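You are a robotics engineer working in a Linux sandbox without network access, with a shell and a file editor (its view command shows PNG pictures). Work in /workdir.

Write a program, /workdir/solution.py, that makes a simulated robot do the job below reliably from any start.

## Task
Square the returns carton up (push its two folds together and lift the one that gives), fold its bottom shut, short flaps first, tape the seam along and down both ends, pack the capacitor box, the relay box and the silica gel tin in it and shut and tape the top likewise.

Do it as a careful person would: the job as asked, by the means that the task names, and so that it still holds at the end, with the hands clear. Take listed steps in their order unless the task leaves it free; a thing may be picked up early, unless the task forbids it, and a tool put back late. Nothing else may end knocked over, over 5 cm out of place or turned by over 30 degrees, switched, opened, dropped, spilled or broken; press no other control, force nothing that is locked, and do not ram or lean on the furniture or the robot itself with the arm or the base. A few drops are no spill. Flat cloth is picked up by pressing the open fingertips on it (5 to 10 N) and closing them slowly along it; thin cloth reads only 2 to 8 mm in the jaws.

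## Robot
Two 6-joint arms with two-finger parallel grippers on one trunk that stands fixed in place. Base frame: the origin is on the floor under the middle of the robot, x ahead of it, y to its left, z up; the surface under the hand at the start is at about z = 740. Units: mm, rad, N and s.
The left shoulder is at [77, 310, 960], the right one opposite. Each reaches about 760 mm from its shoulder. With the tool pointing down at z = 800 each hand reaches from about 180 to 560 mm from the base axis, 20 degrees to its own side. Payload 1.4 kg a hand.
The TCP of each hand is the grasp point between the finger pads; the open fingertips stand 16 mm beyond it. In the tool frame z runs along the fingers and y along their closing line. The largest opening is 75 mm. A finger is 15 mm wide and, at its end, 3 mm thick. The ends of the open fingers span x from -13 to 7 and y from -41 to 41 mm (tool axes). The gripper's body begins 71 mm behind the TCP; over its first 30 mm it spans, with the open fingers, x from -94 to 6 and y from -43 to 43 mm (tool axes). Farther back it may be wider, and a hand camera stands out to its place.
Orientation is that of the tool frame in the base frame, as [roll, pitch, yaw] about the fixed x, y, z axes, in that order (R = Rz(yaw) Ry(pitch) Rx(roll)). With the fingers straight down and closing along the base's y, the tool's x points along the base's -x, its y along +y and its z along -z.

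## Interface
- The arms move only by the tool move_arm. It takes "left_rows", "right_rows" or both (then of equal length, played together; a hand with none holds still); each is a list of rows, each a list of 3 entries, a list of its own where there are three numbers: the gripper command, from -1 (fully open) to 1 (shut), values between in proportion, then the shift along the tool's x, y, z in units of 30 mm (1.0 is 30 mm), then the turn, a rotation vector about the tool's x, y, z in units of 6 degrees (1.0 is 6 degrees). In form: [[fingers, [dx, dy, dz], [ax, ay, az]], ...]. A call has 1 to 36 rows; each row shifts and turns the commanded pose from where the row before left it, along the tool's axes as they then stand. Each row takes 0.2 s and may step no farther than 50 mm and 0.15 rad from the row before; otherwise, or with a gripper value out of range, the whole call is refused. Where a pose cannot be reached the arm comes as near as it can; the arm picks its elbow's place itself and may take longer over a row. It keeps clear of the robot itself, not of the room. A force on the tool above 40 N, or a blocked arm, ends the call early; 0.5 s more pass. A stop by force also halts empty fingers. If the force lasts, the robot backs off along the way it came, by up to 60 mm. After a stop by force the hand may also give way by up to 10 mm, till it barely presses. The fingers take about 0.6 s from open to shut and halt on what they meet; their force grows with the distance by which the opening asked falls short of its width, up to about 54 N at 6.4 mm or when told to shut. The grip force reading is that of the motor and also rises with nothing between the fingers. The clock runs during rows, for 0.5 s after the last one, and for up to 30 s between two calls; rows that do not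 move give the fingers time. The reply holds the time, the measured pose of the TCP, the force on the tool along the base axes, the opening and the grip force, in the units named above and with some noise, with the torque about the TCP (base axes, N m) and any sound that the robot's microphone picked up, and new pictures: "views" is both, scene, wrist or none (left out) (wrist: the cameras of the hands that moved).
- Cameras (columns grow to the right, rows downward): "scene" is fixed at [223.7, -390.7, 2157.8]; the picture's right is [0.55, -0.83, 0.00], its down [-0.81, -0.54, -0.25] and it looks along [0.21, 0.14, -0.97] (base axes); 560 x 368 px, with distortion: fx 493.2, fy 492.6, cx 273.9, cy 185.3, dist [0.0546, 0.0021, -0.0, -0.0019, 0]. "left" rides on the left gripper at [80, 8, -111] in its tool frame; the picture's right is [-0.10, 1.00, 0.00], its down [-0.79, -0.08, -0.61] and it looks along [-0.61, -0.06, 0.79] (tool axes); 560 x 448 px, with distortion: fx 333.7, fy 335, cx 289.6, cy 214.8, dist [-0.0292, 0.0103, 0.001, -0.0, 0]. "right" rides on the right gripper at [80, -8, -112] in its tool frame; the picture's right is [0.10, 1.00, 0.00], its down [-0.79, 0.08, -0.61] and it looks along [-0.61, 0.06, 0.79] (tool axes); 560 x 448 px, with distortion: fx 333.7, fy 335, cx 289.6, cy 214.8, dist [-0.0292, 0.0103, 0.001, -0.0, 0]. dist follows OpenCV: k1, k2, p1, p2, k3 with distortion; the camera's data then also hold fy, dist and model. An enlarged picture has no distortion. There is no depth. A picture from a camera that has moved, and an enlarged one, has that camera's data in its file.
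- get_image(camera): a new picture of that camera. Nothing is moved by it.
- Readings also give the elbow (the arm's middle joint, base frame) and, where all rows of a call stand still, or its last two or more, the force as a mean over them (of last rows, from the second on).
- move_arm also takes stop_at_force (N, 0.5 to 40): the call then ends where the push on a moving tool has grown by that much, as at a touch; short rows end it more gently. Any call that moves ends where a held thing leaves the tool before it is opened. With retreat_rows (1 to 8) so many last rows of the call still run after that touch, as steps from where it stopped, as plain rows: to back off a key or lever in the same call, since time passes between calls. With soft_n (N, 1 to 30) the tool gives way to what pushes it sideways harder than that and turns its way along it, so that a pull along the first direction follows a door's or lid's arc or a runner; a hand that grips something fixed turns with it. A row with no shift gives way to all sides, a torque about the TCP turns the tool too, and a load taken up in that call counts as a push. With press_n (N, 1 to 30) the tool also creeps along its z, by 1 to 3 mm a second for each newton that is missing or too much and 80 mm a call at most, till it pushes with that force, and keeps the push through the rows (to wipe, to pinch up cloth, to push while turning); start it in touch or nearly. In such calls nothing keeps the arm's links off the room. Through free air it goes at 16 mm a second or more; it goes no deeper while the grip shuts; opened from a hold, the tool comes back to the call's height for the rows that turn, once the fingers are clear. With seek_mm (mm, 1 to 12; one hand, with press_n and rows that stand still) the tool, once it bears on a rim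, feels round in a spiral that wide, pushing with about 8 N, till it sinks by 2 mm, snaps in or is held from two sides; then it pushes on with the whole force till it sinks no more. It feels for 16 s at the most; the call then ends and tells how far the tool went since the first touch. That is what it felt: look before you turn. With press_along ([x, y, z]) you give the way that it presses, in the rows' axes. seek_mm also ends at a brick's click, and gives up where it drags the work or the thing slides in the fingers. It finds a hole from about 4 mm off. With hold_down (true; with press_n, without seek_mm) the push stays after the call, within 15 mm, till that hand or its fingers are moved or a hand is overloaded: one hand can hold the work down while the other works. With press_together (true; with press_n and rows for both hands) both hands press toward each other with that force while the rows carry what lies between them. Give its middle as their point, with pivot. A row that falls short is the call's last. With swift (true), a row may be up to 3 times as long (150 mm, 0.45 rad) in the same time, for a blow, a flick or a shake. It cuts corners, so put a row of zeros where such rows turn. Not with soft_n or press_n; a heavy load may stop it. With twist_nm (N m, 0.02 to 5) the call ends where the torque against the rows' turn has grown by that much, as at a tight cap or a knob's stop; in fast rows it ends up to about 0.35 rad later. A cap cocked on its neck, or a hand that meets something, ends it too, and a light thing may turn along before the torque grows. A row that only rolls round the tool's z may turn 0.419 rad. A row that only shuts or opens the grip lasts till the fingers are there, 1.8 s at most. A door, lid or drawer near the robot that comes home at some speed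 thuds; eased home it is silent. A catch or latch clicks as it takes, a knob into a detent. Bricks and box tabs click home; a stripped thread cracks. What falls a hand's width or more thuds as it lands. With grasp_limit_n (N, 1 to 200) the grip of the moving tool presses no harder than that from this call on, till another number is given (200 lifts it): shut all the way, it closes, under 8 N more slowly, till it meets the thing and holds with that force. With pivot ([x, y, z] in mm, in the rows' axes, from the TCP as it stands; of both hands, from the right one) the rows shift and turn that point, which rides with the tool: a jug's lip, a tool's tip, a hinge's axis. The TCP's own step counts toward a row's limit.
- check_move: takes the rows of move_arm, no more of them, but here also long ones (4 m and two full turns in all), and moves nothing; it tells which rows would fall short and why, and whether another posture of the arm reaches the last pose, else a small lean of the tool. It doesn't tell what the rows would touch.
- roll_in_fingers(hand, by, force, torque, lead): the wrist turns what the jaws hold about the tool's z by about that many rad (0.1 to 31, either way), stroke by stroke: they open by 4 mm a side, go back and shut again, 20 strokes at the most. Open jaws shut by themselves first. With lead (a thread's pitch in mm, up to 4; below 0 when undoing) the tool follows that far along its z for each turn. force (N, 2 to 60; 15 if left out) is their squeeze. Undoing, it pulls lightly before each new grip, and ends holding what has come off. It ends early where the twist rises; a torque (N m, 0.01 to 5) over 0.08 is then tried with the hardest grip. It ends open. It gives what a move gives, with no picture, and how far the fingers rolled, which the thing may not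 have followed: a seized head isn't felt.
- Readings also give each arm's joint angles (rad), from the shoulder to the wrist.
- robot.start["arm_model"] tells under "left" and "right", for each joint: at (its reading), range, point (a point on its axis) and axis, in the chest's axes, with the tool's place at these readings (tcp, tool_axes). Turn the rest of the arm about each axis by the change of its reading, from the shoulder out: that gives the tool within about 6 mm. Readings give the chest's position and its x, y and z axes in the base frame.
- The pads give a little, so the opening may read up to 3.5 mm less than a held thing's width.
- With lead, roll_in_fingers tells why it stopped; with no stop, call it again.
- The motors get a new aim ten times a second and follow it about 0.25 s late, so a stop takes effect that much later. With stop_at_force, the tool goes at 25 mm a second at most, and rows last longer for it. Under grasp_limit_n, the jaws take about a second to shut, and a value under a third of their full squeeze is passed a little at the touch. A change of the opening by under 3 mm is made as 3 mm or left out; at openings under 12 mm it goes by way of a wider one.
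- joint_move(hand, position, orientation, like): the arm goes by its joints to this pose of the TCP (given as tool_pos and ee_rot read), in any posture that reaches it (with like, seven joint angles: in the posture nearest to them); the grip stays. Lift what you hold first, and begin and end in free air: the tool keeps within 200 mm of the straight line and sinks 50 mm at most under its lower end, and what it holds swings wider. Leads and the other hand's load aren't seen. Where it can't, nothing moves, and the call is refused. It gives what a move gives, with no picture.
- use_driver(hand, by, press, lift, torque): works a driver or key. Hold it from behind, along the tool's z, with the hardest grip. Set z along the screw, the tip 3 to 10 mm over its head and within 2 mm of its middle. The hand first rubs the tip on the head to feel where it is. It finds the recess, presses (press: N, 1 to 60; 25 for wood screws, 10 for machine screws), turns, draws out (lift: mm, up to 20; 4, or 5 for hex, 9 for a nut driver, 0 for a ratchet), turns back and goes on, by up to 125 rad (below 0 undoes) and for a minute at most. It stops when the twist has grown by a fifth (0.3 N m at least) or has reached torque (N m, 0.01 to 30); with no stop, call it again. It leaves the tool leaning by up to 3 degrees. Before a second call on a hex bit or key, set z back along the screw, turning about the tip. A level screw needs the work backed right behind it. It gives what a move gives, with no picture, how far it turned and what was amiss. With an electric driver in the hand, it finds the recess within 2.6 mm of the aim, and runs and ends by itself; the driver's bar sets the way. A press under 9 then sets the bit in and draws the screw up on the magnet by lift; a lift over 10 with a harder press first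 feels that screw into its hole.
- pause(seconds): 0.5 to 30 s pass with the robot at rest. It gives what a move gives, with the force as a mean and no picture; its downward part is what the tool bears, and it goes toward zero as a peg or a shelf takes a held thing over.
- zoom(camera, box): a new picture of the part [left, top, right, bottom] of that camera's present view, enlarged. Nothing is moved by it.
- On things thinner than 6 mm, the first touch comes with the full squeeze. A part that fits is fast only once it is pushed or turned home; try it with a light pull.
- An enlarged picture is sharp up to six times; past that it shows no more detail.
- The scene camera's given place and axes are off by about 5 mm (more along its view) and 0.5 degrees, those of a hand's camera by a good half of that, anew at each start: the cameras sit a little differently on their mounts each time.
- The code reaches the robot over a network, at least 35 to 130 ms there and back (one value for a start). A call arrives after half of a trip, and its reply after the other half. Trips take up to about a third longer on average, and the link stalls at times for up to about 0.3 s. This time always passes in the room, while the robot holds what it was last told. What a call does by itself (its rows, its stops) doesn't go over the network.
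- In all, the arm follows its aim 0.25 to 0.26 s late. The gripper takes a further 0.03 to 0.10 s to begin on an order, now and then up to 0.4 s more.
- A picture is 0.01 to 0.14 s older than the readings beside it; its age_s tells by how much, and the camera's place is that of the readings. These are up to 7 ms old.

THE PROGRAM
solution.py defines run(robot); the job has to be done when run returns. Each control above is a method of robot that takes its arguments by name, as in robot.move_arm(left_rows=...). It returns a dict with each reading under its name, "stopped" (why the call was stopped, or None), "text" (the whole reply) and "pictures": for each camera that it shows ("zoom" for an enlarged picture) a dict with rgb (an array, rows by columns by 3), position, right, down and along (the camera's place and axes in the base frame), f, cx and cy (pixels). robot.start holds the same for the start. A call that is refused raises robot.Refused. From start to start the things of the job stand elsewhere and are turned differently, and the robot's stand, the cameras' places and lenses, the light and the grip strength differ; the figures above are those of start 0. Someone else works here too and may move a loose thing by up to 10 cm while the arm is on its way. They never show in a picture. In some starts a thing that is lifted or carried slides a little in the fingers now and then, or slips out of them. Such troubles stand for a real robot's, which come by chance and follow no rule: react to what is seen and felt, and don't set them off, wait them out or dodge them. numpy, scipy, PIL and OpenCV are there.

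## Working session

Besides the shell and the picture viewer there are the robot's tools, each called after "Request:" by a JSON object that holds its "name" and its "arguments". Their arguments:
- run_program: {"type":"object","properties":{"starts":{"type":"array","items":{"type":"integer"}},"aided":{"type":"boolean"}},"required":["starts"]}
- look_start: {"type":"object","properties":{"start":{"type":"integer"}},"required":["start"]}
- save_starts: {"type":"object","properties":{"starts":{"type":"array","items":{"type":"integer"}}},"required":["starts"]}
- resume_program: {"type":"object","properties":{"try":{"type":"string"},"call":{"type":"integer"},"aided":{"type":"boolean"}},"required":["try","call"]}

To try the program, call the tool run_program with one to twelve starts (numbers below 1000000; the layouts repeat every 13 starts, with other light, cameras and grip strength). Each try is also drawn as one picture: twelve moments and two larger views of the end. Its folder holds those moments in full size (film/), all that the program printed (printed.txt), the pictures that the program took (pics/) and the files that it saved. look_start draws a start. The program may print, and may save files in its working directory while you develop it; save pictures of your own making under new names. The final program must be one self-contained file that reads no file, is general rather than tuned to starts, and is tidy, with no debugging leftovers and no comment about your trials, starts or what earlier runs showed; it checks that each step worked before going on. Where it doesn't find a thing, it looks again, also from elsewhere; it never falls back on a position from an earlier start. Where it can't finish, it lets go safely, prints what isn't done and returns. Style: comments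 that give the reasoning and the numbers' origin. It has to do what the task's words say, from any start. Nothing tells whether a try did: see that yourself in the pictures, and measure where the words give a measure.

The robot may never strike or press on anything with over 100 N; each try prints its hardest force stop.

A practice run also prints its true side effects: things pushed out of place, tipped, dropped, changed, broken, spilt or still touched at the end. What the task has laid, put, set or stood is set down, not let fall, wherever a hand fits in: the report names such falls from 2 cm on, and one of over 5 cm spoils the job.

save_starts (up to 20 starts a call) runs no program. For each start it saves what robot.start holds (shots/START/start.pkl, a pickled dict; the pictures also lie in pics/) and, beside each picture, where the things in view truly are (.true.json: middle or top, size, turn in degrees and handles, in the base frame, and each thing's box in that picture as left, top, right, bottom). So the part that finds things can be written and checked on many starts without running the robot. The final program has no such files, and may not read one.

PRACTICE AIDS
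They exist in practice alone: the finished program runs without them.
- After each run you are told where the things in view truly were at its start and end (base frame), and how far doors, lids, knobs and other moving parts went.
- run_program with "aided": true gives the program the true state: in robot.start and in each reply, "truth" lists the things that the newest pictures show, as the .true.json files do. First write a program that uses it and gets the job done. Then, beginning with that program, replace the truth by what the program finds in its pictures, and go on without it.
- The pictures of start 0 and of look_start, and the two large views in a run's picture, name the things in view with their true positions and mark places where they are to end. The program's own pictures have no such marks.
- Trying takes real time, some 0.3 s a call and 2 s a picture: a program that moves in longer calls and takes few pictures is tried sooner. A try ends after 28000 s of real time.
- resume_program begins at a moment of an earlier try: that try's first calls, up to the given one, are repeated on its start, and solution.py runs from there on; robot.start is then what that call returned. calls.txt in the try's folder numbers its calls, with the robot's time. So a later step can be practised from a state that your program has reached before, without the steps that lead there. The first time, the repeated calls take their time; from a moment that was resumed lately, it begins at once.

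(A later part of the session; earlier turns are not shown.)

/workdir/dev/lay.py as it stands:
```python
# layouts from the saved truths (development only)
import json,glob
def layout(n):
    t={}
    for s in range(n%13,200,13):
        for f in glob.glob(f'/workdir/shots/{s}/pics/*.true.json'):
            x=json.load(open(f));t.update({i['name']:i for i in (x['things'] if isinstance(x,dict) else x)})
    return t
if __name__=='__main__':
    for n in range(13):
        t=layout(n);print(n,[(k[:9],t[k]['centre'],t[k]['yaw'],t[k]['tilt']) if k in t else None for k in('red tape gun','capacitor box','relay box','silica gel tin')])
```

```bash
cd /workdir; cat src/g_folding.py
```

```text
class Folding(Bench):
    """Squares the carton up, folds its flaps and turns it over."""

    def square_up(self):
        if self.carton.skew < 35:
            goal = self.opening_spot()

            def will_do(flat):
                room, slants = self.opening_room(flat)
                return slants and (flat.off(goal) < 18 or room > 7 and self.rising(self.opened(flat))[0] > 2)

            self.shove(goal, will_do)
            flat = self.carton
            self.lift_fold(min(24 + 2 * self.trial, 29))
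            self.look(flat, skew=8)
        self.expect(self.carton.skew >= 35, "the carton's fold did not give")

    @staticmethod
    def opened(flat):
        x, y, _ = -68 * flat.u - 8 * flat.v
        return flat.moved(x=x, y=y).but(skew=70)

    def opening_room(self, flat):
        """The room for opening the flat carton where it lies, and the left hand's lean and slant."""
        arms, others = self.arms, self.others()
        landings = np.array([flat.at(u, 0, 0) for u in (-235, -215, 215, 235)])
        bare = min(self.gap(landings).min() - 8, self.gap(flat.rim() - 15 * flat.u).min() + 14)
        if bare < 5 or abs(flat.yaw - 5) > 27:
            return min(bare, 0), None
        right = arms.least_room("right", [tip("right", down(flat.yaw, lean, side), flat.at(u, 0, height)) for u, height, lean, side in (
            (230, 10, 10, -10), (140, 20, 10, -10), (110, 140, 24, -15), (-50, 145, 32, -15))], others, 1)
        ways = list(itertools.product((5, 15, 25, 35), (-33, -42)))
        poses = [stack(tip("left", down(flat.yaw, lean, min(side, slant)), flat.at(u, 0, 8)) for lean, side in ways)
                 for u, slant in ((-245, 0), (-200, 0), (-228, -48))]
        # In an arm that is nearly stretched, the joints' friction reads as a large force and stops the push.
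        rooms = np.min([arms.room("left", *pose, others, 1) for pose in poses] + [100 * inverse("left", *poses[1])[1] - 14], 0)
        best = np.argmax(np.minimum(rooms, 16))
        return min(bare, right, rooms[best]), ways[best]

    def opening_spot(self):
        """A place near the work spot where the flat carton can be opened, even if it lies 2 cm off, and then stood up."""
        spots = []
        for yaw in (2, 12, 20, -8):
            flats = [self.carton.but(x=x, y=y, yaw=yaw) for y in range(-420, -119, 20)
                     for x in np.arange(max(360, self.table.near + 70), 501, 20)]
            rooms = np.float32([min(self.opening_room(flat)[0], 14) for flat in flats]).reshape(16, -1)
            scores = (rooms + cv2.erode(rooms, np.ones((3, 3)))).ravel()
            scores -= [0.03 * np.linalg.norm(self.opened(flat).middle[:2] - FOLD_SPOTS[0, :2]) for flat in flats]
            for i in np.argsort(-scores)[:6]:
                spots.append((scores[i] + min(self.rising(self.opened(flats[i]).moved(x=-12, y=-12))[0], 6), flats[i]))
            score, spot = max(spots, key=lambda spot: spot[0])
            if score > 30:
                break
        return spot

    def lift_fold(self, hardest):
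        """The left fingertip stands against the left fold. The right one pushes the other fold toward
        it and lifts. The walls buckle under some 20 N, and that fold swings up on its 170 mm wall."""
        arms, flat, u = self.arms, self.carton, self.carton.u
        ajar = flat.skew > 11  # after a go that was broken off; it then needs no hard push
        start, pad, push = flat.skew if ajar else 2.0, vec(-3, 5, 6), hardest
        left = flat.at(-141 - 85 * np.cos(start * DEG), 0, 1)
        right = flat.at(310 - 85 * np.cos(start * DEG), 0, 0)  # where that fold would lie if it were flat
        lean, side = self.opening_room(flat)[1]

        def poses(angle, force=None, inward=0.0, out=0.0, up=0.0):
            if force is None:  # the toggle needs less as the wall rises, but with too little the whole carton tilts
                force = np.interp(angle, (6.5, 9.2, 9.9, 10.5, 12, 15, 20, 30, 45, 75),
                                  (13, 16, *push * vec(1, 0.88, 0.75, 0.62, 0.52, 0.41, 0.27), 3))
            fold = (inward + 170 * (1 - np.cos(angle * DEG))) * -u + (4 + 168 * np.sin(angle * DEG)) * Z
            # The right finger overhangs a little: it then bears on the upper wall, which buckles soonest.
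            R = down(flat.yaw, np.interp(angle, (10, 90), (10, 32)), np.interp(angle, (10, 60), (-10, -15)))
            held = down(flat.yaw, lean, np.interp(angle, (60, 105), (side, -48)))
            stand = 0.85 * force * u - max(3.5, 0.3 * force) * (up == 0) * Z
            soft = STIFFNESS + np.clip(force / 10 - 0.8, 0, 1) * (HARD_STIFFNESS - STIFFNESS)
            return {"left": place("left", held, FINGERTIP, left - out * u + up * Z, stand, (), soft),
                    "right": place("right", R, pad, right + fold + out * u + up * Z, -force * unit(410 * u + fold), (), soft)}

        def swing(angles, step=12):
            """Along its finger the left arm is so stiff that a few millimetres make 30 N, and the tip's
            reading drifts by that much as load and slant change. So its aim follows that reading."""
            finger = arms.pose("left")[1][:, 2]
            left[:] += finger * (finger @ (arms.point("left") - left))
            return arms.move(*[poses(max(angle, start)) for angle in angles], step=step)

        def buckle():
            """How soft the arms are depends on their posture, so the push is raised until it reads right."""
            nonlocal push
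            for _ in range(4):
                if not swing((9.9, 9.9), 3):
                    return False
                short = hardest - u @ (arms.force("right") - arms.force("left")) / 2
                if short < 1 or push > 31 or before - span() > 25:
                    break
                push = min(push + 1.2 * short, push + 5, 32)  # from some 34 N on, the robot takes the arm for blocked
            return True

        def span():
            return np.linalg.norm(arms.point("right", pad) - arms.point("left"))

        arms.travel(poses(2, 0, up=22), self.boxes(), dict(left=1, right=1))
        self.expect(self.still_there(18), "the carton has been moved")  # the fingertips land 20 mm off the folds
        left[2] += arms.land("left", TABLE_Z) - TABLE_Z
        right[2] += arms.land("right", TABLE_Z) - TABLE_Z
        # The slanted left finger would dig into the mat if it slid, so the carton is pushed up to it.
        arms.move(poses(start, 0), poses(start, 3, 20), poses(start, 5, 38), poses(start, 5 if ajar else 11, 38), step=5, settle=3)
        gave, before = ajar or self.both_bear(dict(left=u, right=-u), 7.5), span()
        left[:] = arms.point("left")
        right += u * ((arms.point("right", pad) - right) @ u + 170 * (1 - np.cos(start * DEG)))
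        # The folds of a carton that has not opened stay as far apart; at 40 degrees they are 23 mm closer.
        gave = (gave and (ajar or swing((6.5, 9.2), 3) and buckle())
                and swing((*np.arange(10.5, 21, 1.5), *range(22, 41, 3))) and (ajar or 11 < before - span() < 45))
        # A crease springs back by a good third of its bend, so the walls are taken well beyond square.
        if gave and all(swing(range(angle, angle + 13, 3)) for angle in range(46, 107, 15)):
            arms.wait(8)
            for angle in (113, 93):
                swing(range(angle, angle - 20, -4), 10)
            arms.move({"left": arms.shifted("left", -20 * u + 25 * Z), "right": arms.shifted("right", 70 * u + 10 * Z)}, step=10)
            self.carton = self.opened(flat)
        else:
            # The fingertips draw back level at first, or the left one would lift its fold.
            for out, up in ((20, 2), (25, 40)):
                arms.move({h: (p - (out + 20 * (h == "right")) * SIDE[h] * u + up * Z, R) for h in HANDS for p, R in [arms.pose(h)]}, step=6)

    def take_flaps(self, grips):
        """Pinches flaps of the working end ({hand: arguments of Carton.pinch})."""
        arms = self.arms
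        arms.travel({h: self.carton.pinch(*grip, back=60) for h, grip in grips.items()},
                    self.boxes(), dict.fromkeys(grips, -0.5))
        self.expect(self.still_there(), "the carton has been moved")
        self.expect(arms.move({h: self.carton.pinch(*grip) for h, grip in grips.items()}, step=12), "a finger met a flap's edge")
        arms.fingers(dict.fromkeys(grips, 1), 4, grasp_limit_n=45)
        self.mind_flaps(grips)

    def mind_flaps(self, hands):
        self.expect(all(1 < self.arms.width(hand) < 8 for hand in hands), "a flap is not in the jaws")

    def read_flaps(self, *sides):
        """A flap that the scene camera does not see folded is also looked at from above, by the right hand."""
        views, carton = [self.look(skew=4)], self.carton
        if min(flap_angle(views[0], carton, side) for side in sides) < 45:
            boxes = self.boxes() + carton.but(flaps=OPEN).boxes()
            self.eyes.make_way(carton.outline(), boxes, ["left"])
            views.append(self.eyes.peer("right", carton.at(0, 0, carton.top() + 20), Z, boxes, (120, 160, 200)))
        for side in sides:
            self.carton = self.carton.bent(side, max(flap_angle(view, carton, side) for view in views))

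    def leave_flaps(self, carton, grips):
        self.mind_flaps(grips)
        self.arms.grip.update(dict.fromkeys(grips, 0.2))
        for back in (0, 65):
            self.arms.move({h: carton.pinch(*grip, back=back) for h, grip in grips.items()}, step=15, settle=2)

    def pinch_rooms(self, hand, grips, stages):
        """The room for each of some grips on one flap, the least over stages (carton, back)."""
        side = grips[0][0]
        return np.min([self.arms.room(hand, *stack(c.pinch(*grip, back=back) for grip in grips), self.others() + c.boxes(side),
                                      0, pinched=[c.flap_box(side)]) for c, back in stages], 0)

    def best_pinch(self, hand, side, stages):
        """The room of the best grip on a flap, and that grip. The flap may be bent outward
        by up to 24 degrees, which eases the wrist, and it still springs back."""
        grips = list(itertools.product([side], (0, -25, 25, 45), range(-60, 46, 15), (1, -1), (0, -12, -24)))
        rooms = self.pinch_rooms(hand, grips, stages)
        best = np.argmax(np.minimum(4 * rooms, np.minimum(rooms, 12)) - np.abs(grips) @ vec(0, 0.03, 0.03, 0, 0.2))
        return rooms[best], grips[best]

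    def shift_sleeve(self):
        """One hand takes the open sleeve to the work spot by a long flap. A shove would shear it."""
        now = self.carton
        way = now.way_to(self.free_spot(now), 6)
        stages = [(now, 60), *((c, 0) for c in way), (way[-1], 65)]
        _, grip, hand = max((*self.best_pinch(hand, side, stages), hand) for hand in HANDS for side in (NEAR, FAR))
        poses = [c.pinch(*grip) for c in (*way, way[-1])]
        self.eyes.make_way(np.array([c.outline() for c in way]), self.boxes(), [OTHER[hand]], poses[::3])
        self.take_flaps({hand: grip})
        self.arms.move(*[{hand: (p + 4 * Z, R)} for p, R in poses], {hand: poses[-1]}, step=12, swing=0.07)
        self.carton = way[-1]
        self.leave_flaps(way[-1], {hand: grip})
        self.look(now, skew=8)

    def twist(self, farthest):
        """Takes the open sleeve by both short flaps and draws them past each other, to bend its creases
        beyond square. On the way it is carried to the work spot, just clear of the table.
        The whole sleeve turns against the twist by as much as the wrists need."""
        arms, now = self.arms, self.carton
        square = self.free_spot(now.but(skew=90))

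        def plan(share):
            twisted = self.free_spot(now.but(skew=farthest), FOLD_SPOTS + vec(0, 0, share * (90 - farthest)), 4)
            there, back = now.way_to(twisted, 6), twisted.way_to(square, 5)
            stages = [(now, 60), *((c, 0) for c in there + back), (square, 65)]
            rooms, grips = zip(*(self.best_pinch(hand, side, stages) for hand, side in zip(HANDS, (LEFT, RIGHT))))
            return min(*rooms, 2), dict(zip(HANDS, grips)), there, back

        room, grips, there, back = max(map(plan, (0.3, 0.45, 0.6)), key=lambda plan: plan[0])
        if room < -2 - self.trial:
            self.shift_sleeve()
            raise Trouble("the short flaps were out of reach")

        def poses(carton, up=5.0):
            return {h: (p + up * Z, R) for h in HANDS for p, R in [carton.pinch(*grips[h])]}

        self.take_flaps(grips)
        arms.move(*map(poses, there), step=12, swing=0.07)
        arms.wait(1 if farthest == 90 else 15)
        arms.move(*map(poses, back), poses(square, 0), step=12, swing=0.07)
        self.carton = square
        self.leave_flaps(square, grips)
        self.look(now, skew=8)

    def true_up(self):
        """The creases spring back by some 35 degrees. A sleeve that is left askew by over 15 degrees
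        collapses when its flaps are pushed. One that is square enough is only shifted."""
        askew = 90 - self.carton.skew
        if abs(askew) > 9 + 2 * self.trial:
            self.twist(90 + np.sign(askew) * (38 + 3 * self.trial) + askew / 4)
        elif not self.stands_at(self.carton, FOLD_SPOTS):
            self.twist(90)
        self.expect(abs(self.carton.skew - 90) < 9 + 2 * self.trial, "the carton does not stay square")

    def rising(self, lying):
        """Plans how a lying sleeve is stood up by the upper flap of its near end: gives the room, the hand,
        its grip and the way. The far lower edge slides in until the weight is over it, and is then the pivot."""
        upright = self.free_spot(lying.but(pitch=90, skew=max(lying.skew, 70)))
        edge = lying.but(pitch=45).outline()[..., 2].argmin()
        start, end = (c.outline().reshape(-1, 3)[edge] for c in (lying, upright))
        way = []
        for pitch in (0, 12, 24, 36, 48, 58, 68, 78, 87):
            t = min(pitch / 58, 1)
            c = lying.moved(pitch=pitch, yaw=t * (upright.yaw - lying.yaw), skew=t * (upright.skew - lying.skew))
            x, y, _ = start + t * (end - start) - c.outline().reshape(-1, 3)[edge]
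            # The flap bends a little on the way, which spares the wrist a third of the turn.
            way.append(c.moved(x=x, y=y).bent(FAR, np.interp(pitch, (0, 12, 75, 87), (-15, -5, 7, 19))))
        grips = list(itertools.product([FAR], range(-75, 76, 25), range(-60, 61, 15), (1, -1)))
        rooms = np.array([np.minimum(self.pinch_rooms(hand, [(*grip, -15) for grip in grips], [(lying, 60), (lying, 0)]),
                                     self.pinch_rooms(hand, grips, [(c, 0) for c in way[2::2]] + [(way[-1], 65)])) for hand in HANDS])
        # Held in the middle and straight on, the carton is least inclined to twist. After a failure, other grips get a chance.
        worth = np.minimum(2 * rooms, 11 + rooms / 2).clip(max=22) - np.abs(grips) @ vec(0, 0.07, 0.08, 0)
        hand, grip = np.unravel_index(np.argmax(worth + 2 * self.trial * self.arms.random.random(worth.shape)), worth.shape)
        return rooms[hand, grip], HANDS[hand], grips[grip], way

    def stand_up(self):
        if self.carton.pitch > 45:
            return
        self.square_up()
        self.shove(self.free_spot(self.carton, FOLD_SPOTS + 25 * X), lambda lying: self.rising(lying)[0] > (1 if self.trial else -2), skew=5)
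        lying = self.carton
        _, hand, grip, way = self.rising(lying)
        poses = [c.pinch(*grip) for c in (*way[1:], way[-1])]
        self.eyes.make_way(np.array([c.outline() for c in way]), self.boxes(), [OTHER[hand]], poses[::2])
        self.take_flaps({hand: (*grip, -15)})
        # Carried a little high, the lower edge slides without catching on the mat.
        self.arms.move(*[{hand: (p + up * Z, R)} for (p, R), up in zip(poses, (3, 8, 12, 12, 12, 12, 10, 6, 0))], step=15)
        self.carton = way[-1].but(pitch=90, flaps=OPEN)
        self.leave_flaps(way[-1], {hand: grip})
        self.look(lying, skew=8)
        self.expect(self.carton.pitch > 45, "the carton did not stand up")

    def place_for_folding(self):
        if self.carton.under == OPEN and not any(self.carton.flaps[1::2]):
            self.true_up()
        else:
            self.bring(FOLD_SPOTS)

    def fingertip_on(self, hand, carton, side, alongs, stages, squarely=6):
        """Chooses how a fingertip pushes a flap, 65 mm from its hinge and preferably at the first of some
        places along it. Gives the poses for that: by the flap's angle, the tip's distance outside it, its
        lift and its force."""
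        def pose(stance, angle, off, up=0.0, force=0.0):
            heading, lean, tilt, along = stance
            hinge, half, out, normal = carton.flap(side, angle)
            return tip(hand, down(carton.yaw + heading, lean, tilt),
                       hinge + 65 * out - off * normal + np.multiply.outer(along, unit(half)) + up * Z, force * normal if force else None)

        options = vec(*itertools.product(range(-120, 106, 15), range(-3, 79, 9), range(-36, 37, 9), alongs))
        rooms = np.min([self.arms.room(hand, *pose(options.T, *stage), self.others() + carton.bent(side, stage[0]).boxes(), 1,
                                       self.arms.balls(OTHER[hand])) for stage in stages], 0)
        # The flat side of a finger holds on the board, whereas its narrow edge slips.
        edgewise, _, square = np.abs(carton.flap(side, stages[1][0])[3] @ pose(options.T, 0, 0)[1]).T
        best = np.argmax(np.minimum(rooms, 12) - 8 * edgewise + squarely * np.minimum(square, 0.9) - 0.1 * np.abs(options[:, 3] - alongs[0]))
        return functools.partial(pose, options[best])

    def flare(self):
        """Handling leaves the long flaps leaning in, and a few degrees of that block the short flaps. The right
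        hand bends the near flap out, and the left fingertip the far one. They spring back by some 13 degrees."""
        arms, carton, farthest = self.arms, self.carton, -26 - 2 * self.trial
        grips = list(itertools.product([NEAR], (0, 25, 50), range(-45, 46, 15), (1, -1), (0, -8)))
        rooms = self.pinch_rooms("right", grips, [(carton, 60), (carton, 0), (carton.bent(NEAR, 0.7 * farthest), 0)])
        grip = grips[np.argmax(np.minimum(rooms, 15) - np.abs(grips) @ vec(0, 0.02, 0.03, 0, 0.3))]
        self.eyes.make_way(carton.outline(), self.boxes(), ["left"], [carton.pinch(*grip, back=60)])
        self.take_flaps({"right": grip})
        pose = self.fingertip_on("left", carton, FAR, (40, 55, 25), ((0, -38, 48), (0, -38), (0, -13), (farthest, -13)))

        def poses(angle, off, up=0.0, force=0.0):
            p, R = carton.bent(NEAR, 0.7 * angle).pinch(*grip)
            return {"left": pose(angle, off, up, -force), "right": place("right", R, 0 * Z, p, -force * carton.v - 2 * Z)}

        arms.travel({"left": pose(0, -38, 48)}, self.boxes(), {"left": 1})
        way = poses(0, -38), poses(0, -3), poses(farthest / 2, -3, 0, 4), poses(farthest, -3, 0, 6)
        self.expect(arms.move(*way, step=8, settle=8), "a finger met a flap's edge")
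        arms.move(poses(-5, -3), poses(-5, -44), poses(-5, -44, 48), step=12)
        self.carton = carton.bent(NEAR, -3).bent(FAR, -3)
        self.leave_flaps(self.carton, {"right": grip})
        self.look(skew=5)

    def fold_short_flaps(self):
        """A fingertip on each short flap pushes it in beyond square, so that it stays nearly shut.
        Pushing off the middle, toward the sharp corners, squares a skewed carton on the way."""
        if not all(self.carton.flaps[1::2]):
            self.place_for_folding()
            self.flare()
        self.place_for_folding()
        arms, carton = self.arms, self.carton
        # Over the goods there is room for 115 degrees: the flap's edge then comes down to 64 mm.
        farthest = 115 if carton.under == SHUT else 125
        aside = np.clip(0.7 * (90 - carton.skew), -19, 19)

        @functools.cache
        def state(angle):
            return carton.but(skew=np.interp(angle, (0, 25), (carton.skew, 90))).bent(LEFT, angle).bent(RIGHT, angle)

        def pose(hand, stance, angle, off=3.0):
            heading, tilt, slant = stance
            hinge, half, out, normal = state(angle).flap(LEFT if hand == "left" else RIGHT)
            R = turn(carton.v, -SIDE[hand] * slant * DEG) @ turn(carton.u, tilt * DEG) @ down(carton.yaw - heading * SIDE[hand])
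            return tip(hand, R, hinge + 66 * out - off * normal + aside * unit(half))

        def stance(hand, headings, slants, stages):
            other_half = box(carton.at(200 * SIDE[hand], 0, 300), (400, 200, 600), carton.frame)
            return vec(*arms.easiest(hand, itertools.product(headings, (10, 20, 0, 30), slants),
                                     lambda stance: [pose(hand, stance, *stage) for stage in stages],
                                     self.others() + state(farthest).boxes() + [other_half], 1, 12))

        # Squeezed from end to end, the sleeve shears unless the fingertips hold on the flaps, as only
        # their flat sides do. From 55 degrees on the flaps brace it, and the hands turn to fit in it.
        first = {h: stance(h, (0, 15), (30, 40, 20), ((0, 45), (0,), (30,), (55,))) for h in HANDS}
        last = {h: stance(h, (60, 75, 90, 45, 105, 30), (20, 10, 30, 40), ((65, 30), (90,), (farthest,))) for h in HANDS}

        def poses(angle, off=3.0, turned=1.0):
            return {h: pose(h, first[h] + turned * (last[h] - first[h]), angle, off) for h in HANDS}

        arms.travel(poses(0, 45, 0), self.boxes(), dict(left=1, right=1))
        self.expect(self.still_there(), "the carton has been moved")
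        # The last degrees may lie beyond a wrist's range, and the flaps can do without them.
        angles = [angle for angle in np.linspace(0, farthest, 14)
                  if angle < 95 or all(inverse(hand, *goal)[1] > 0 for hand, goal in poses(angle).items())]
        way = [poses(angle, turned=np.interp(angle, (55, 95), (0, 1))) for angle in angles]
        self.carton = state(35)  # about what is left of a push that is broken off
        self.expect(arms.move(*way, step=7), "a short flap is blocked")
        arms.wait(20)
        arms.move(*[poses(angle) for angle in np.linspace(angles[-1], 65, 5)], poses(65, 30), step=12)
        self.carton = state(75)
        self.read_flaps(LEFT, RIGHT)
        self.expect(min(self.carton.flaps[1::2]) > 45, "a short flap stands open")
        self.carton = self.carton.bent(LEFT, 75).bent(RIGHT, 75)

    def fold_long_flap(self, side):
        """The left hand takes a long flap by its corner, with the fingers along it, and bends it in. For the
        first one, the right hand holds the short flaps down meanwhile, or their edges would block it.
        From 69 degrees on the lower jaw would meet the wall, and a push no longer slides the light carton.
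        So the right fingertip takes over and holds the flap flat; let go, it rests at about 50 degrees."""
        if self.trial:
            self.read_flaps(side)
        if self.carton.flaps[side] > 44:
            return
        self.bring(FOLD_SPOTS)
        arms, carton, s = self.arms, self.carton, 1 if side == FAR else -1
        grip, held = (side, 103 * s, -74 * s, -s), carton.bent(LEFT, 88).bent(RIGHT, 88).bent(side, 69)

        def bend(*angles):
            way = [{"left": carton.bent(side, max(angle, carton.flaps[side])).pinch(*grip)} for angle in angles]
            self.expect(arms.move(*way, step=12), "a long flap is blocked")

        def back_of_fingers(heading, height):
            # Leaning by 39 degrees, the fingers' sloping backs lie level across both flaps.
            R = down(carton.yaw + heading, 39, 0, 180)
            return place("right", R, vec(-53, 0, -25), carton.at(0, -38, carton.top() - 6 + height))

        self.take_flaps({"left": grip})
        if side == FAR and carton.flaps[FAR] < 25:
            swept = [carton.bent(FAR, angle).flap_box(FAR) for angle in (0, 16, 32, 48)]
            heading = arms.easiest("right", range(92, 50, -6), lambda o: [back_of_fingers(o, up) for up in (48, -12)],
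                                   self.others() + swept, 1, 15)
            arms.travel({"right": back_of_fingers(heading, 48)}, self.boxes(), {"right": 1})
            arms.move({"right": back_of_fingers(heading, -12)}, step=7)
            bend(*range(0, 49, 8))
            arms.move({"right": back_of_fingers(heading, 45)}, step=10)
        else:
            bend(*range(0, 49, 8))
        bend(55, 62, 69)
        self.carton = held.bent(side, 27)
        pose = self.fingertip_on("right", held, side, (-25 * s, -5 * s), ((69, 40), (69, 13), (90, 13), (90, 13, 60)), 40)
        arms.travel({"right": pose(69, 40)}, self.others() + held.boxes(), {"right": 1})
        # The fingertip has to bear the flap before the jaws leave it, or they would drag the carton along.
        arms.move({"right": pose(69, 3)}, {"right": pose(74, 1, force=6.5)}, step=5, settle=3)
        self.leave_flaps(held.bent(side, 62), {"left": grip})
        arms.move(*[{"right": pose(angle, 1, force=7)} for angle in (80, 86, 92)], step=4, settle=2)
        arms.wait(12)
        p, R = arms.pose("right")
        arms.move(*[{"right": (p + up * Z + s * out * carton.v, R)} for up, out in ((0, 0), (25, 4), (70, 25))], step=10)
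        self.carton = held.bent(side, 52)
        self.read_flaps(side)
        self.expect(self.carton.flaps[side] > 44 - 3 * self.trial, "a long flap stands open")
        self.carton = self.carton.bent(side, 52)

    def tip_over(self):
        """Lifts the carton between two fingertips, which press its end walls toward the open end.
        Its weight swings that end toward the robot and up. Upside down, it is taken off the middle
        of those walls, so as to fall the right way; it then hangs some 30 degrees short of upright.
        It is set on its lowest edge and rolled down flat."""
        arms, before = self.arms, self.carton
        after = self.free_spot(before.but(pitch=90))
        aside = 18 if before.pitch < 0 else 4
        start, end = (c.middle + c.axes @ vec(aside / np.tan(c.skew * DEG), aside, 34) for c in (before, after))
        end, edge = end - 6 * Z, after.at(0, -89, -6)
        rolling = [edge + turn(after.u, back * DEG) @ (end - edge) for back in np.linspace(14 + 1.8 * aside, 0, 5)]
        clear = 12 + np.linalg.norm((before.outline() - start) @ np.c_[before.v, Z], axis=-1).max()
        first, last = (vec(x, y, TABLE_Z + clear) for x, y, _ in (start, rolling[0]))
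        way = [*((first + t * (last - first), t) for t in np.linspace(0, 1, 5)), *((where, 1) for where in rolling)]
        stages = [(start, 0, 24), (start, 0, 0), *((where, t, 0) for where, t in way[::2]), (end, 1, 0), (end, 1, 28)]

        def frame(t):
            return turn(Z, t * (after.yaw - before.yaw) * DEG) @ before.frame

        def pose(hand, stance, where, t, out, force=0.0):
            heading, slant, by, at_last = stance
            R = frame(t) @ turn(X, (at_last + (1 - t) * by) * DEG) @ turn(Y, -SIDE[hand] * slant * DEG) @ down(90 + heading)
            inward = SIDE[hand] * frame(t)[:, 0]
            return tip(hand, R, where - (124 + out) * inward, force * inward if force else None)

        def room(hand, options, where, t, out):
            boxes = self.others() + (before.boxes() if where is start else [box(where, (248, 400, 400), frame(t))])
            return arms.room(hand, *pose(hand, options.T, where, t, out), boxes, 1)

        # The flat side of a finger holds best on the board, and the more the wrists turn along, the less the tips have to slip.
        options = vec(*itertools.product(range(0, 360, 20), (26, 38, 50), (0, 30, 60, 90), range(-30, 46, 15)))
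        headings, slants, turns, _ = options.T
        worth = 0.05 * (np.minimum(turns, 60 - before.pitch) - np.abs(wrap(headings, 180))) - 0.02 * slants
        stances = {h: options[np.argmax(np.min([room(h, options, *stage) for stage in stages], 0).clip(max=12) + worth)] for h in HANDS}

        def poses(*stage):
            return {h: pose(h, stances[h], *stage) for h in HANDS}

        arms.travel(poses(*stages[0]), self.boxes(), dict(left=1, right=1))
        self.expect(self.still_there(), "the carton has been moved")
        arms.move(poses(start, 0, 4), poses(start, 0, 0, 8), step=6, settle=3)
        self.expect(self.both_bear(dict(left=before.u, right=-before.u), 7), "the fingertips missed the carton")
        arms.move(*[poses(*stage, 0, 8) for stage in way[:5]], step=10, swing=0.07, settle=3)
        arms.move(*[poses(*stage, 0, 8) for stage in way[5:]], step=8, settle=2)
        arms.move(poses(end, 1, 10), poses(*stages[-1]), step=5)
        self.carton = after

    def turn_over(self):
        if self.carton.flaps == SHUT:
            self.carton = self.carton.but(pitch=-90, flaps=OPEN, under=SHUT)
        for _ in range(4):
            pitch = pitch_of(self.look(), self.carton)
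            if pitch != self.carton.pitch:
                self.carton = self.carton.but(pitch=pitch)
                self.look()
            if pitch == 90:
                return
            self.bring(FOLD_SPOTS)
            self.tip_over()
        raise Trouble("the carton did not turn over")
```

```bash
cd /workdir; cat runs/132_start179/printed.txt | head -20; cat runs/132_start178/printed.txt | head -20; ls runs/132_start179/pics | grep png | sed -n 180,210p | tr '\n' ' '; echo; ls runs/132_start178/pics | grep png | sed -n 325,360p | tr '\n' ' '; cat dev/har.py | head -80
```

```text
Trying to fold the bottom's near flap: the carton has been moved.
Trying to tape the bottom: the carton has been moved.
Trying to tape the bottom: the flaps do not go flat.
Trying to tape the bottom: the flaps do not go flat.
Trying to tape the bottom: the flaps do not go flat.
Trying to tape the bottom: the flaps do not go flat.
Trying to tape the bottom: the flaps do not go flat.
Trying to tape the bottom: the flaps do not go flat.
Not done: tape the bottom, turn it over, pack the capacitor box, pack the relay box, pack the silica gel tin, fold the top's short flaps, fold the top's far flap, fold the top's near flap, tape the top, put the tape gun back.
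Trying to tape the bottom: an arm was stopped on its way.
Trying to tape the bottom: the tape gun is not to be found.
Trying to tape the bottom: the tape gun is not to be found.
Trying to tape the bottom: the tape gun is not to be found.
Trying to tape the bottom: the tape gun is not to be found.
Trying to tape the bottom: the tape gun is not to be found.
Trying to tape the bottom: the tape gun is not to be found.
Not done: tape the bottom, turn it over, pack the capacitor box, pack the relay box, pack the silica gel tin, fold the top's short flaps, fold the top's far flap, fold the top's near flap, tape the top, put the tape gun back.

# development harness for the real program: logging, pictures, truth comparison, checkpoints
from dbg import *
import dbg,time,traceback
from lay import layout
class Counter:
    def __init__(s,robot,n=0):s.robot,s.n,s.start=robot,n,robot.start;s.Refused=getattr(robot,'Refused',RuntimeError)
    def __getattr__(s,k):
        f=getattr(s.robot,k)
        def g(**a):s.n+=1;return f(**a)
        return g
WATCH=set();J=[None];NP=[0];VERB=[1]
def pic(view,name,things=(),marks=()):
    im=view.rgb[:,:,::-1].copy()
    if view.hidden.any():
        m=view.hidden.astype(np.uint8);im[cv2.dilate(m,np.ones((3,3)))>m]=(255,255,0)
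    for th in things:
        m=view.drawn(th.outline() if hasattr(th,'outline') else [th.top+th.rim()[0]]);im[cv2.dilate(m,np.ones((3,3)))>m]=(255,0,0)
    for p in marks:cv2.circle(im,np.int32(view.pixels(p)).tolist(),3,(0,0,255),-1)
    NP[0]+=1;f=f'v{NP[0]:03d}_{name}';cv2.imwrite(f+'.jpg',im);pickle.dump(view,open(f+'.pkl','wb'));return f
def desc(c):
    if isinstance(c,Carton):return f'C({c.x:.0f},{c.y:.0f},y{c.yaw:.0f},p{c.pitch:.0f},s{c.skew:.0f})'
    if isinstance(c,Gun):return f'G({c.x:.0f},{c.y:.0f},y{c.yaw:.0f})'
    if isinstance(c,Good):return f'{c.name[:3]}({np.round(c.top).astype(int)},y{c.yaw:.0f})'
    return str(c)
def tstate(tag=''):
    a=J[0].arms
    if MOCK:return
    t=truth(a);o=[]
    for n,x in sorted(t.items()):
        if 'now' in x:
            if abs(x['now'])>=4 and n!='back wall' and not(n=='right wall' and 'left wall' in t):o.append(''.join(w[0] for w in n.replace('back','k').split()).upper()+f"={x['now']:.0f}")
        elif n=='carton':
            o.append(f"{np.array(x['centre']).astype(int)} y{x['yaw']+90:.0f} t{x['tilt']}")
            th=t['left wall']['now'] if 'left wall' in t else t['right wall']['now'] if 'right wall' in t else 180-t['back wall']['now'] if 'back wall' in t else 90
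            u=turn(Z,x['yaw']*DEG)@X;v=np.cross(Z,u);c=vec(*x['centre'])
            if x['tilt']<20:o.append(f"mid={np.round(c+85*np.cos(th*DEG)*u)[:2]}")
            else:
                e=85*np.cos(th*DEG)*u+87*np.sin(th*DEG)*v;e2=85*np.cos(th*DEG)*u-87*np.sin(th*DEG)*v;m=J[0].carton.middle
                o.append(f"mid={np.round(min(c+e,c+e2,key=lambda p:np.linalg.norm((p-m)[:2])))[:2]}")
        elif n in Good.SIZES and (J[0].carton.under==SHUT or tag=='end'):o.append(f"{n[:3]}{np.array(x['centre']).astype(int)}y{x['yaw']:.0f}t{x['tilt']}")
        elif 'tape' in n and 'gun' not in n:o.append(str(x))
        elif 'gun' in n and isinstance(J[0].held.get('right',[0])[0],Gun):o.append(f"gun{np.round((vec(*x['centre'])-J[0].carton.at(0,0,J[0].carton.top()))@J[0].carton.frame)} y{x['yaw']:.0f} t{x['tilt']}")
    if t:print('   T',tag,*o)
    return t
_fit=fit_outline;LAST=[None]
def fit2(view,mask,guess,steps):
    r=_fit(view,mask,guess,steps)
    if LAST[0] is not view:print('   fit',pic(view,'fit',[r[0]]),desc(r[0]),f'{r[1]:.3f}')
    LAST[0]=view;return r
dbg.fit_outline=fit2
_rim=match_rim
def rim2(view,guess,reach,*a,**k):
    r=_rim(view,guess,reach,*a,**k)
    if reach<200:print('   rim',pic(view,'rim',[r[0]]),desc(r[0]),f'{r[1]:.2f}')
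    return r
dbg.match_rim=rim2
_sol=match_solid
def sol2(view,guess,*a):
    if MOCK:return guess,1.
    r=_sol(view,guess,*a);print('   solid',pic(view,'solid',[r[0]]),desc(guess),desc(r[0]),f'{r[1]:.2f}');return r
dbg.match_solid=sol2
def traced(cls,name,after=None):
    f=getattr(cls,name)
    def g(s,*a,**k):
        r=f(s,*a,**k)
        if after:after(s,r,a)
        return r
    setattr(cls,name,g)
if MOCK:
    Eyes.carton=lambda s,g,o,**k:(g[0].but(skew=float(os.environ.get('SK',70))) if g[0].skew==70 else g[0],0.,None);dbg.flap_angle=lambda v,c,s:c.flaps[s];dbg.pitch_of=lambda v,c:c.pitch;dbg.seam_taped=lambda *a:True;dbg.tape_along=lambda *a:[1];_r2=rim2;dbg.match_rim=lambda v,g,reach,*a:(g,1.) if reach==14 else _r2(v,g,reach,*a);traced(Bench,'survey',lambda s,r,a:setattr(Table,'update',lambda *a:None));Bench.still_there=lambda *s:True;Eyes.off_seam=lambda s,c,r:(c,0);Job.mind_gun=lambda s:0;Job.mind_flaps=lambda *s:0;Bench.find_gun=lambda s:setattr(s,'gun',s.gun or Gun(496,-468,-12));_f2=fit2;dbg.fit_outline=lambda v,m,g,st:(g,0.) if isinstance(g,Gun) else _f2(v,m,g,st)
traced(Bench,'look',lambda s,r,a:(print(f'  look t={s.arms.reading["clock"]:.0f}',desc(s.carton)),tstate()))
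traced(Bench,'plan_shove',lambda s,r,a:print('  shove',desc(a[0]),'->',desc(r[1][-1]),[(g[0].round(),g[2][:,2].round(1)) for g in r[0].values()]))
dbg.DEBUG=lambda v,*m:pic(v,'tip',marks=m)
dbg.PINCH=PINCH=[30]
def SNAP(j,cam='scene',things=(),marks=(),r=260):
    if MOCK:return
    v=j.eyes.around(j.carton.at(0,0,180),r) if cam=='scene' else j.eyes.from_hand(cam)
    v.hidden[:]=False;print('   snap',pic(v,cam,things,marks));return v
dbg.SNAP=SNAP
def _mv(s,r,a):
```

```bash
cd /workdir; ls runs/132_start179/pics | grep png | sed -n 170,215p | tr '\n' ' '; echo; ls runs/132_start178/pics | grep png | tail -40 | tr '\n' ' '; echo; ls runs/132_start179/pics | wc -l; sed -n 1,239p src/d_pictures.py | grep -n "^def \|^class "; sed -n '/^def flap_angle/,/^def /p' src/d_pictures.py; sed -n '/^def fit_outline/,/^def /p' src/d_pictures.py;  sed -n '/^def best_of/,/^def /p' src/*.py
```

```text
578_right.png 580_right.png 582_right.png 584_right.png 586_right.png 588_right.png 590_right.png 592_right.png 594_right.png 596_right.png 599_right.png 601_right.png 603_right.png 605_right.png 607_right.png 615_zoom.png 617_right.png 619_right.png 621_right.png 623_right.png 625_right.png 626_scene.png 628_right.png 630_right.png 632_right.png 634_right.png 636_right.png 638_right.png 640_right.png 642_right.png 644_right.png 646_right.png 648_right.png 650_right.png 652_right.png 654_right.png 656_right.png 658_right.png 660_right.png 663_right.png 
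186
4:class View:
59:def grid(xs, ys, z=TABLE_Z):
63:def opened(mask, size):
68:def blobs(mask, least):
82:def colour_cast(view):
96:def colours(view):
104:def board_mask(view):
109:def red_mask(view):
115:def best_of(cost, steps, rounds=2):
125:def fit_outline(view, mask, guess, steps):
143:def card_patch(view, height):
151:def guess_flat(view):
156:def slot_side(view, flat):
169:def flap_angle(view, carton, side):
187:def tape_along(view, places):
195:def seam_places(carton):
201:def seam_line(view, carton, reach):
207:def seam_taped(view, carton):
212:def along_seam(view, carton):
222:def pitch_of(view, carton):
235:def board_edge(view):
def flap_angle(view, carton, side):
    """How far a flap is folded in, or 0 if by under 20 degrees. In its middle, or where it is seen
    against the carton's middle, its lit face ends in a strong edge against the shaded inside."""
    angles = np.arange(20, 65 if side == FAR else 91, 2)  # beyond that, a short flap's edge can pass for the far flap's
    hinge, half, _, inward = carton.flap(side, 0)
    along, sight = unit(half), view.position - hinge
    shifts = np.clip(vec(0, 25, 50) * (sight @ along) / sight[2], -85, 85)
    places = hinge + (shifts[:, None] + np.arange(-26, 27, 4))[..., None] * along
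    edges = np.vstack([places + 85 * carton.flap(side, angle)[2] for angle in angles])
    face, beyond = (view.sample(view.tones(), edges + by * inward) for by in (-5, 5))
    red, blue, light = np.median(face, 1).T
    step = (np.median(np.abs(face - beyond).max(-1), 1) * ((red - blue > 0.3) & (light > -0.6))).reshape(-1, 3).max(1)
    angle = int(angles[step > 0.7 * step.max()].mean()) if step.max() > 0.33 else 0
    # A flap that faces the camera swings along the line of sight, so that it looks the same over some 50 degrees.
    facing = abs(angle - np.degrees(np.arctan2(sight[2], -sight @ inward))) < 12
    return max(angle, carton.flaps[side]) if facing else angle


def tape_along(view, places):
def fit_outline(view, mask, guess, steps):
    """Changes a thing's pose, by the named steps, until its outline covers a mask. Gives the
    thing and its misfit: the area where the two differ, as a share of its own."""
    votes = np.where(view.hidden, 0, np.where(mask, 1, -1)).astype(np.float32)

    def shape(by):
        return guess.moved(**dict(zip(steps, by)))

    def cost(by):
        return -cv2.sumElems(cv2.bitwise_and(votes, votes, mask=view.drawn(shape(by).outline())))[0]

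    thing = shape(best_of(cost, vec(*steps.values())))
    inside = view.drawn(thing.outline()) > 0
    near = cv2.dilate(inside.astype(np.uint8), np.ones((41, 41))) > 0
    wrong = (inside & (votes < 0)).sum() + (near & ~inside & (votes > 0)).sum()
    return thing, (wrong + 1) / ((inside & (votes > 0)).sum() + 1)


def card_patch(view, height):
def best_of(cost, steps, rounds=2):
    """The offsets, in the order of `steps`, that a simplex search finds to cost least."""
    best = np.zeros(len(steps))
    for scale in 0.3 ** np.arange(rounds):
        simplex = best + np.vstack([0 * best, scale * np.eye(len(steps))])
        best = minimize(lambda x: cost(x * steps), best, method="Nelder-Mead",
                        options=dict(initial_simplex=simplex, xatol=0.03, fatol=np.inf, maxfev=50 * len(steps))).x
    return best * steps


def fit_outline(view, mask, guess, steps):
```

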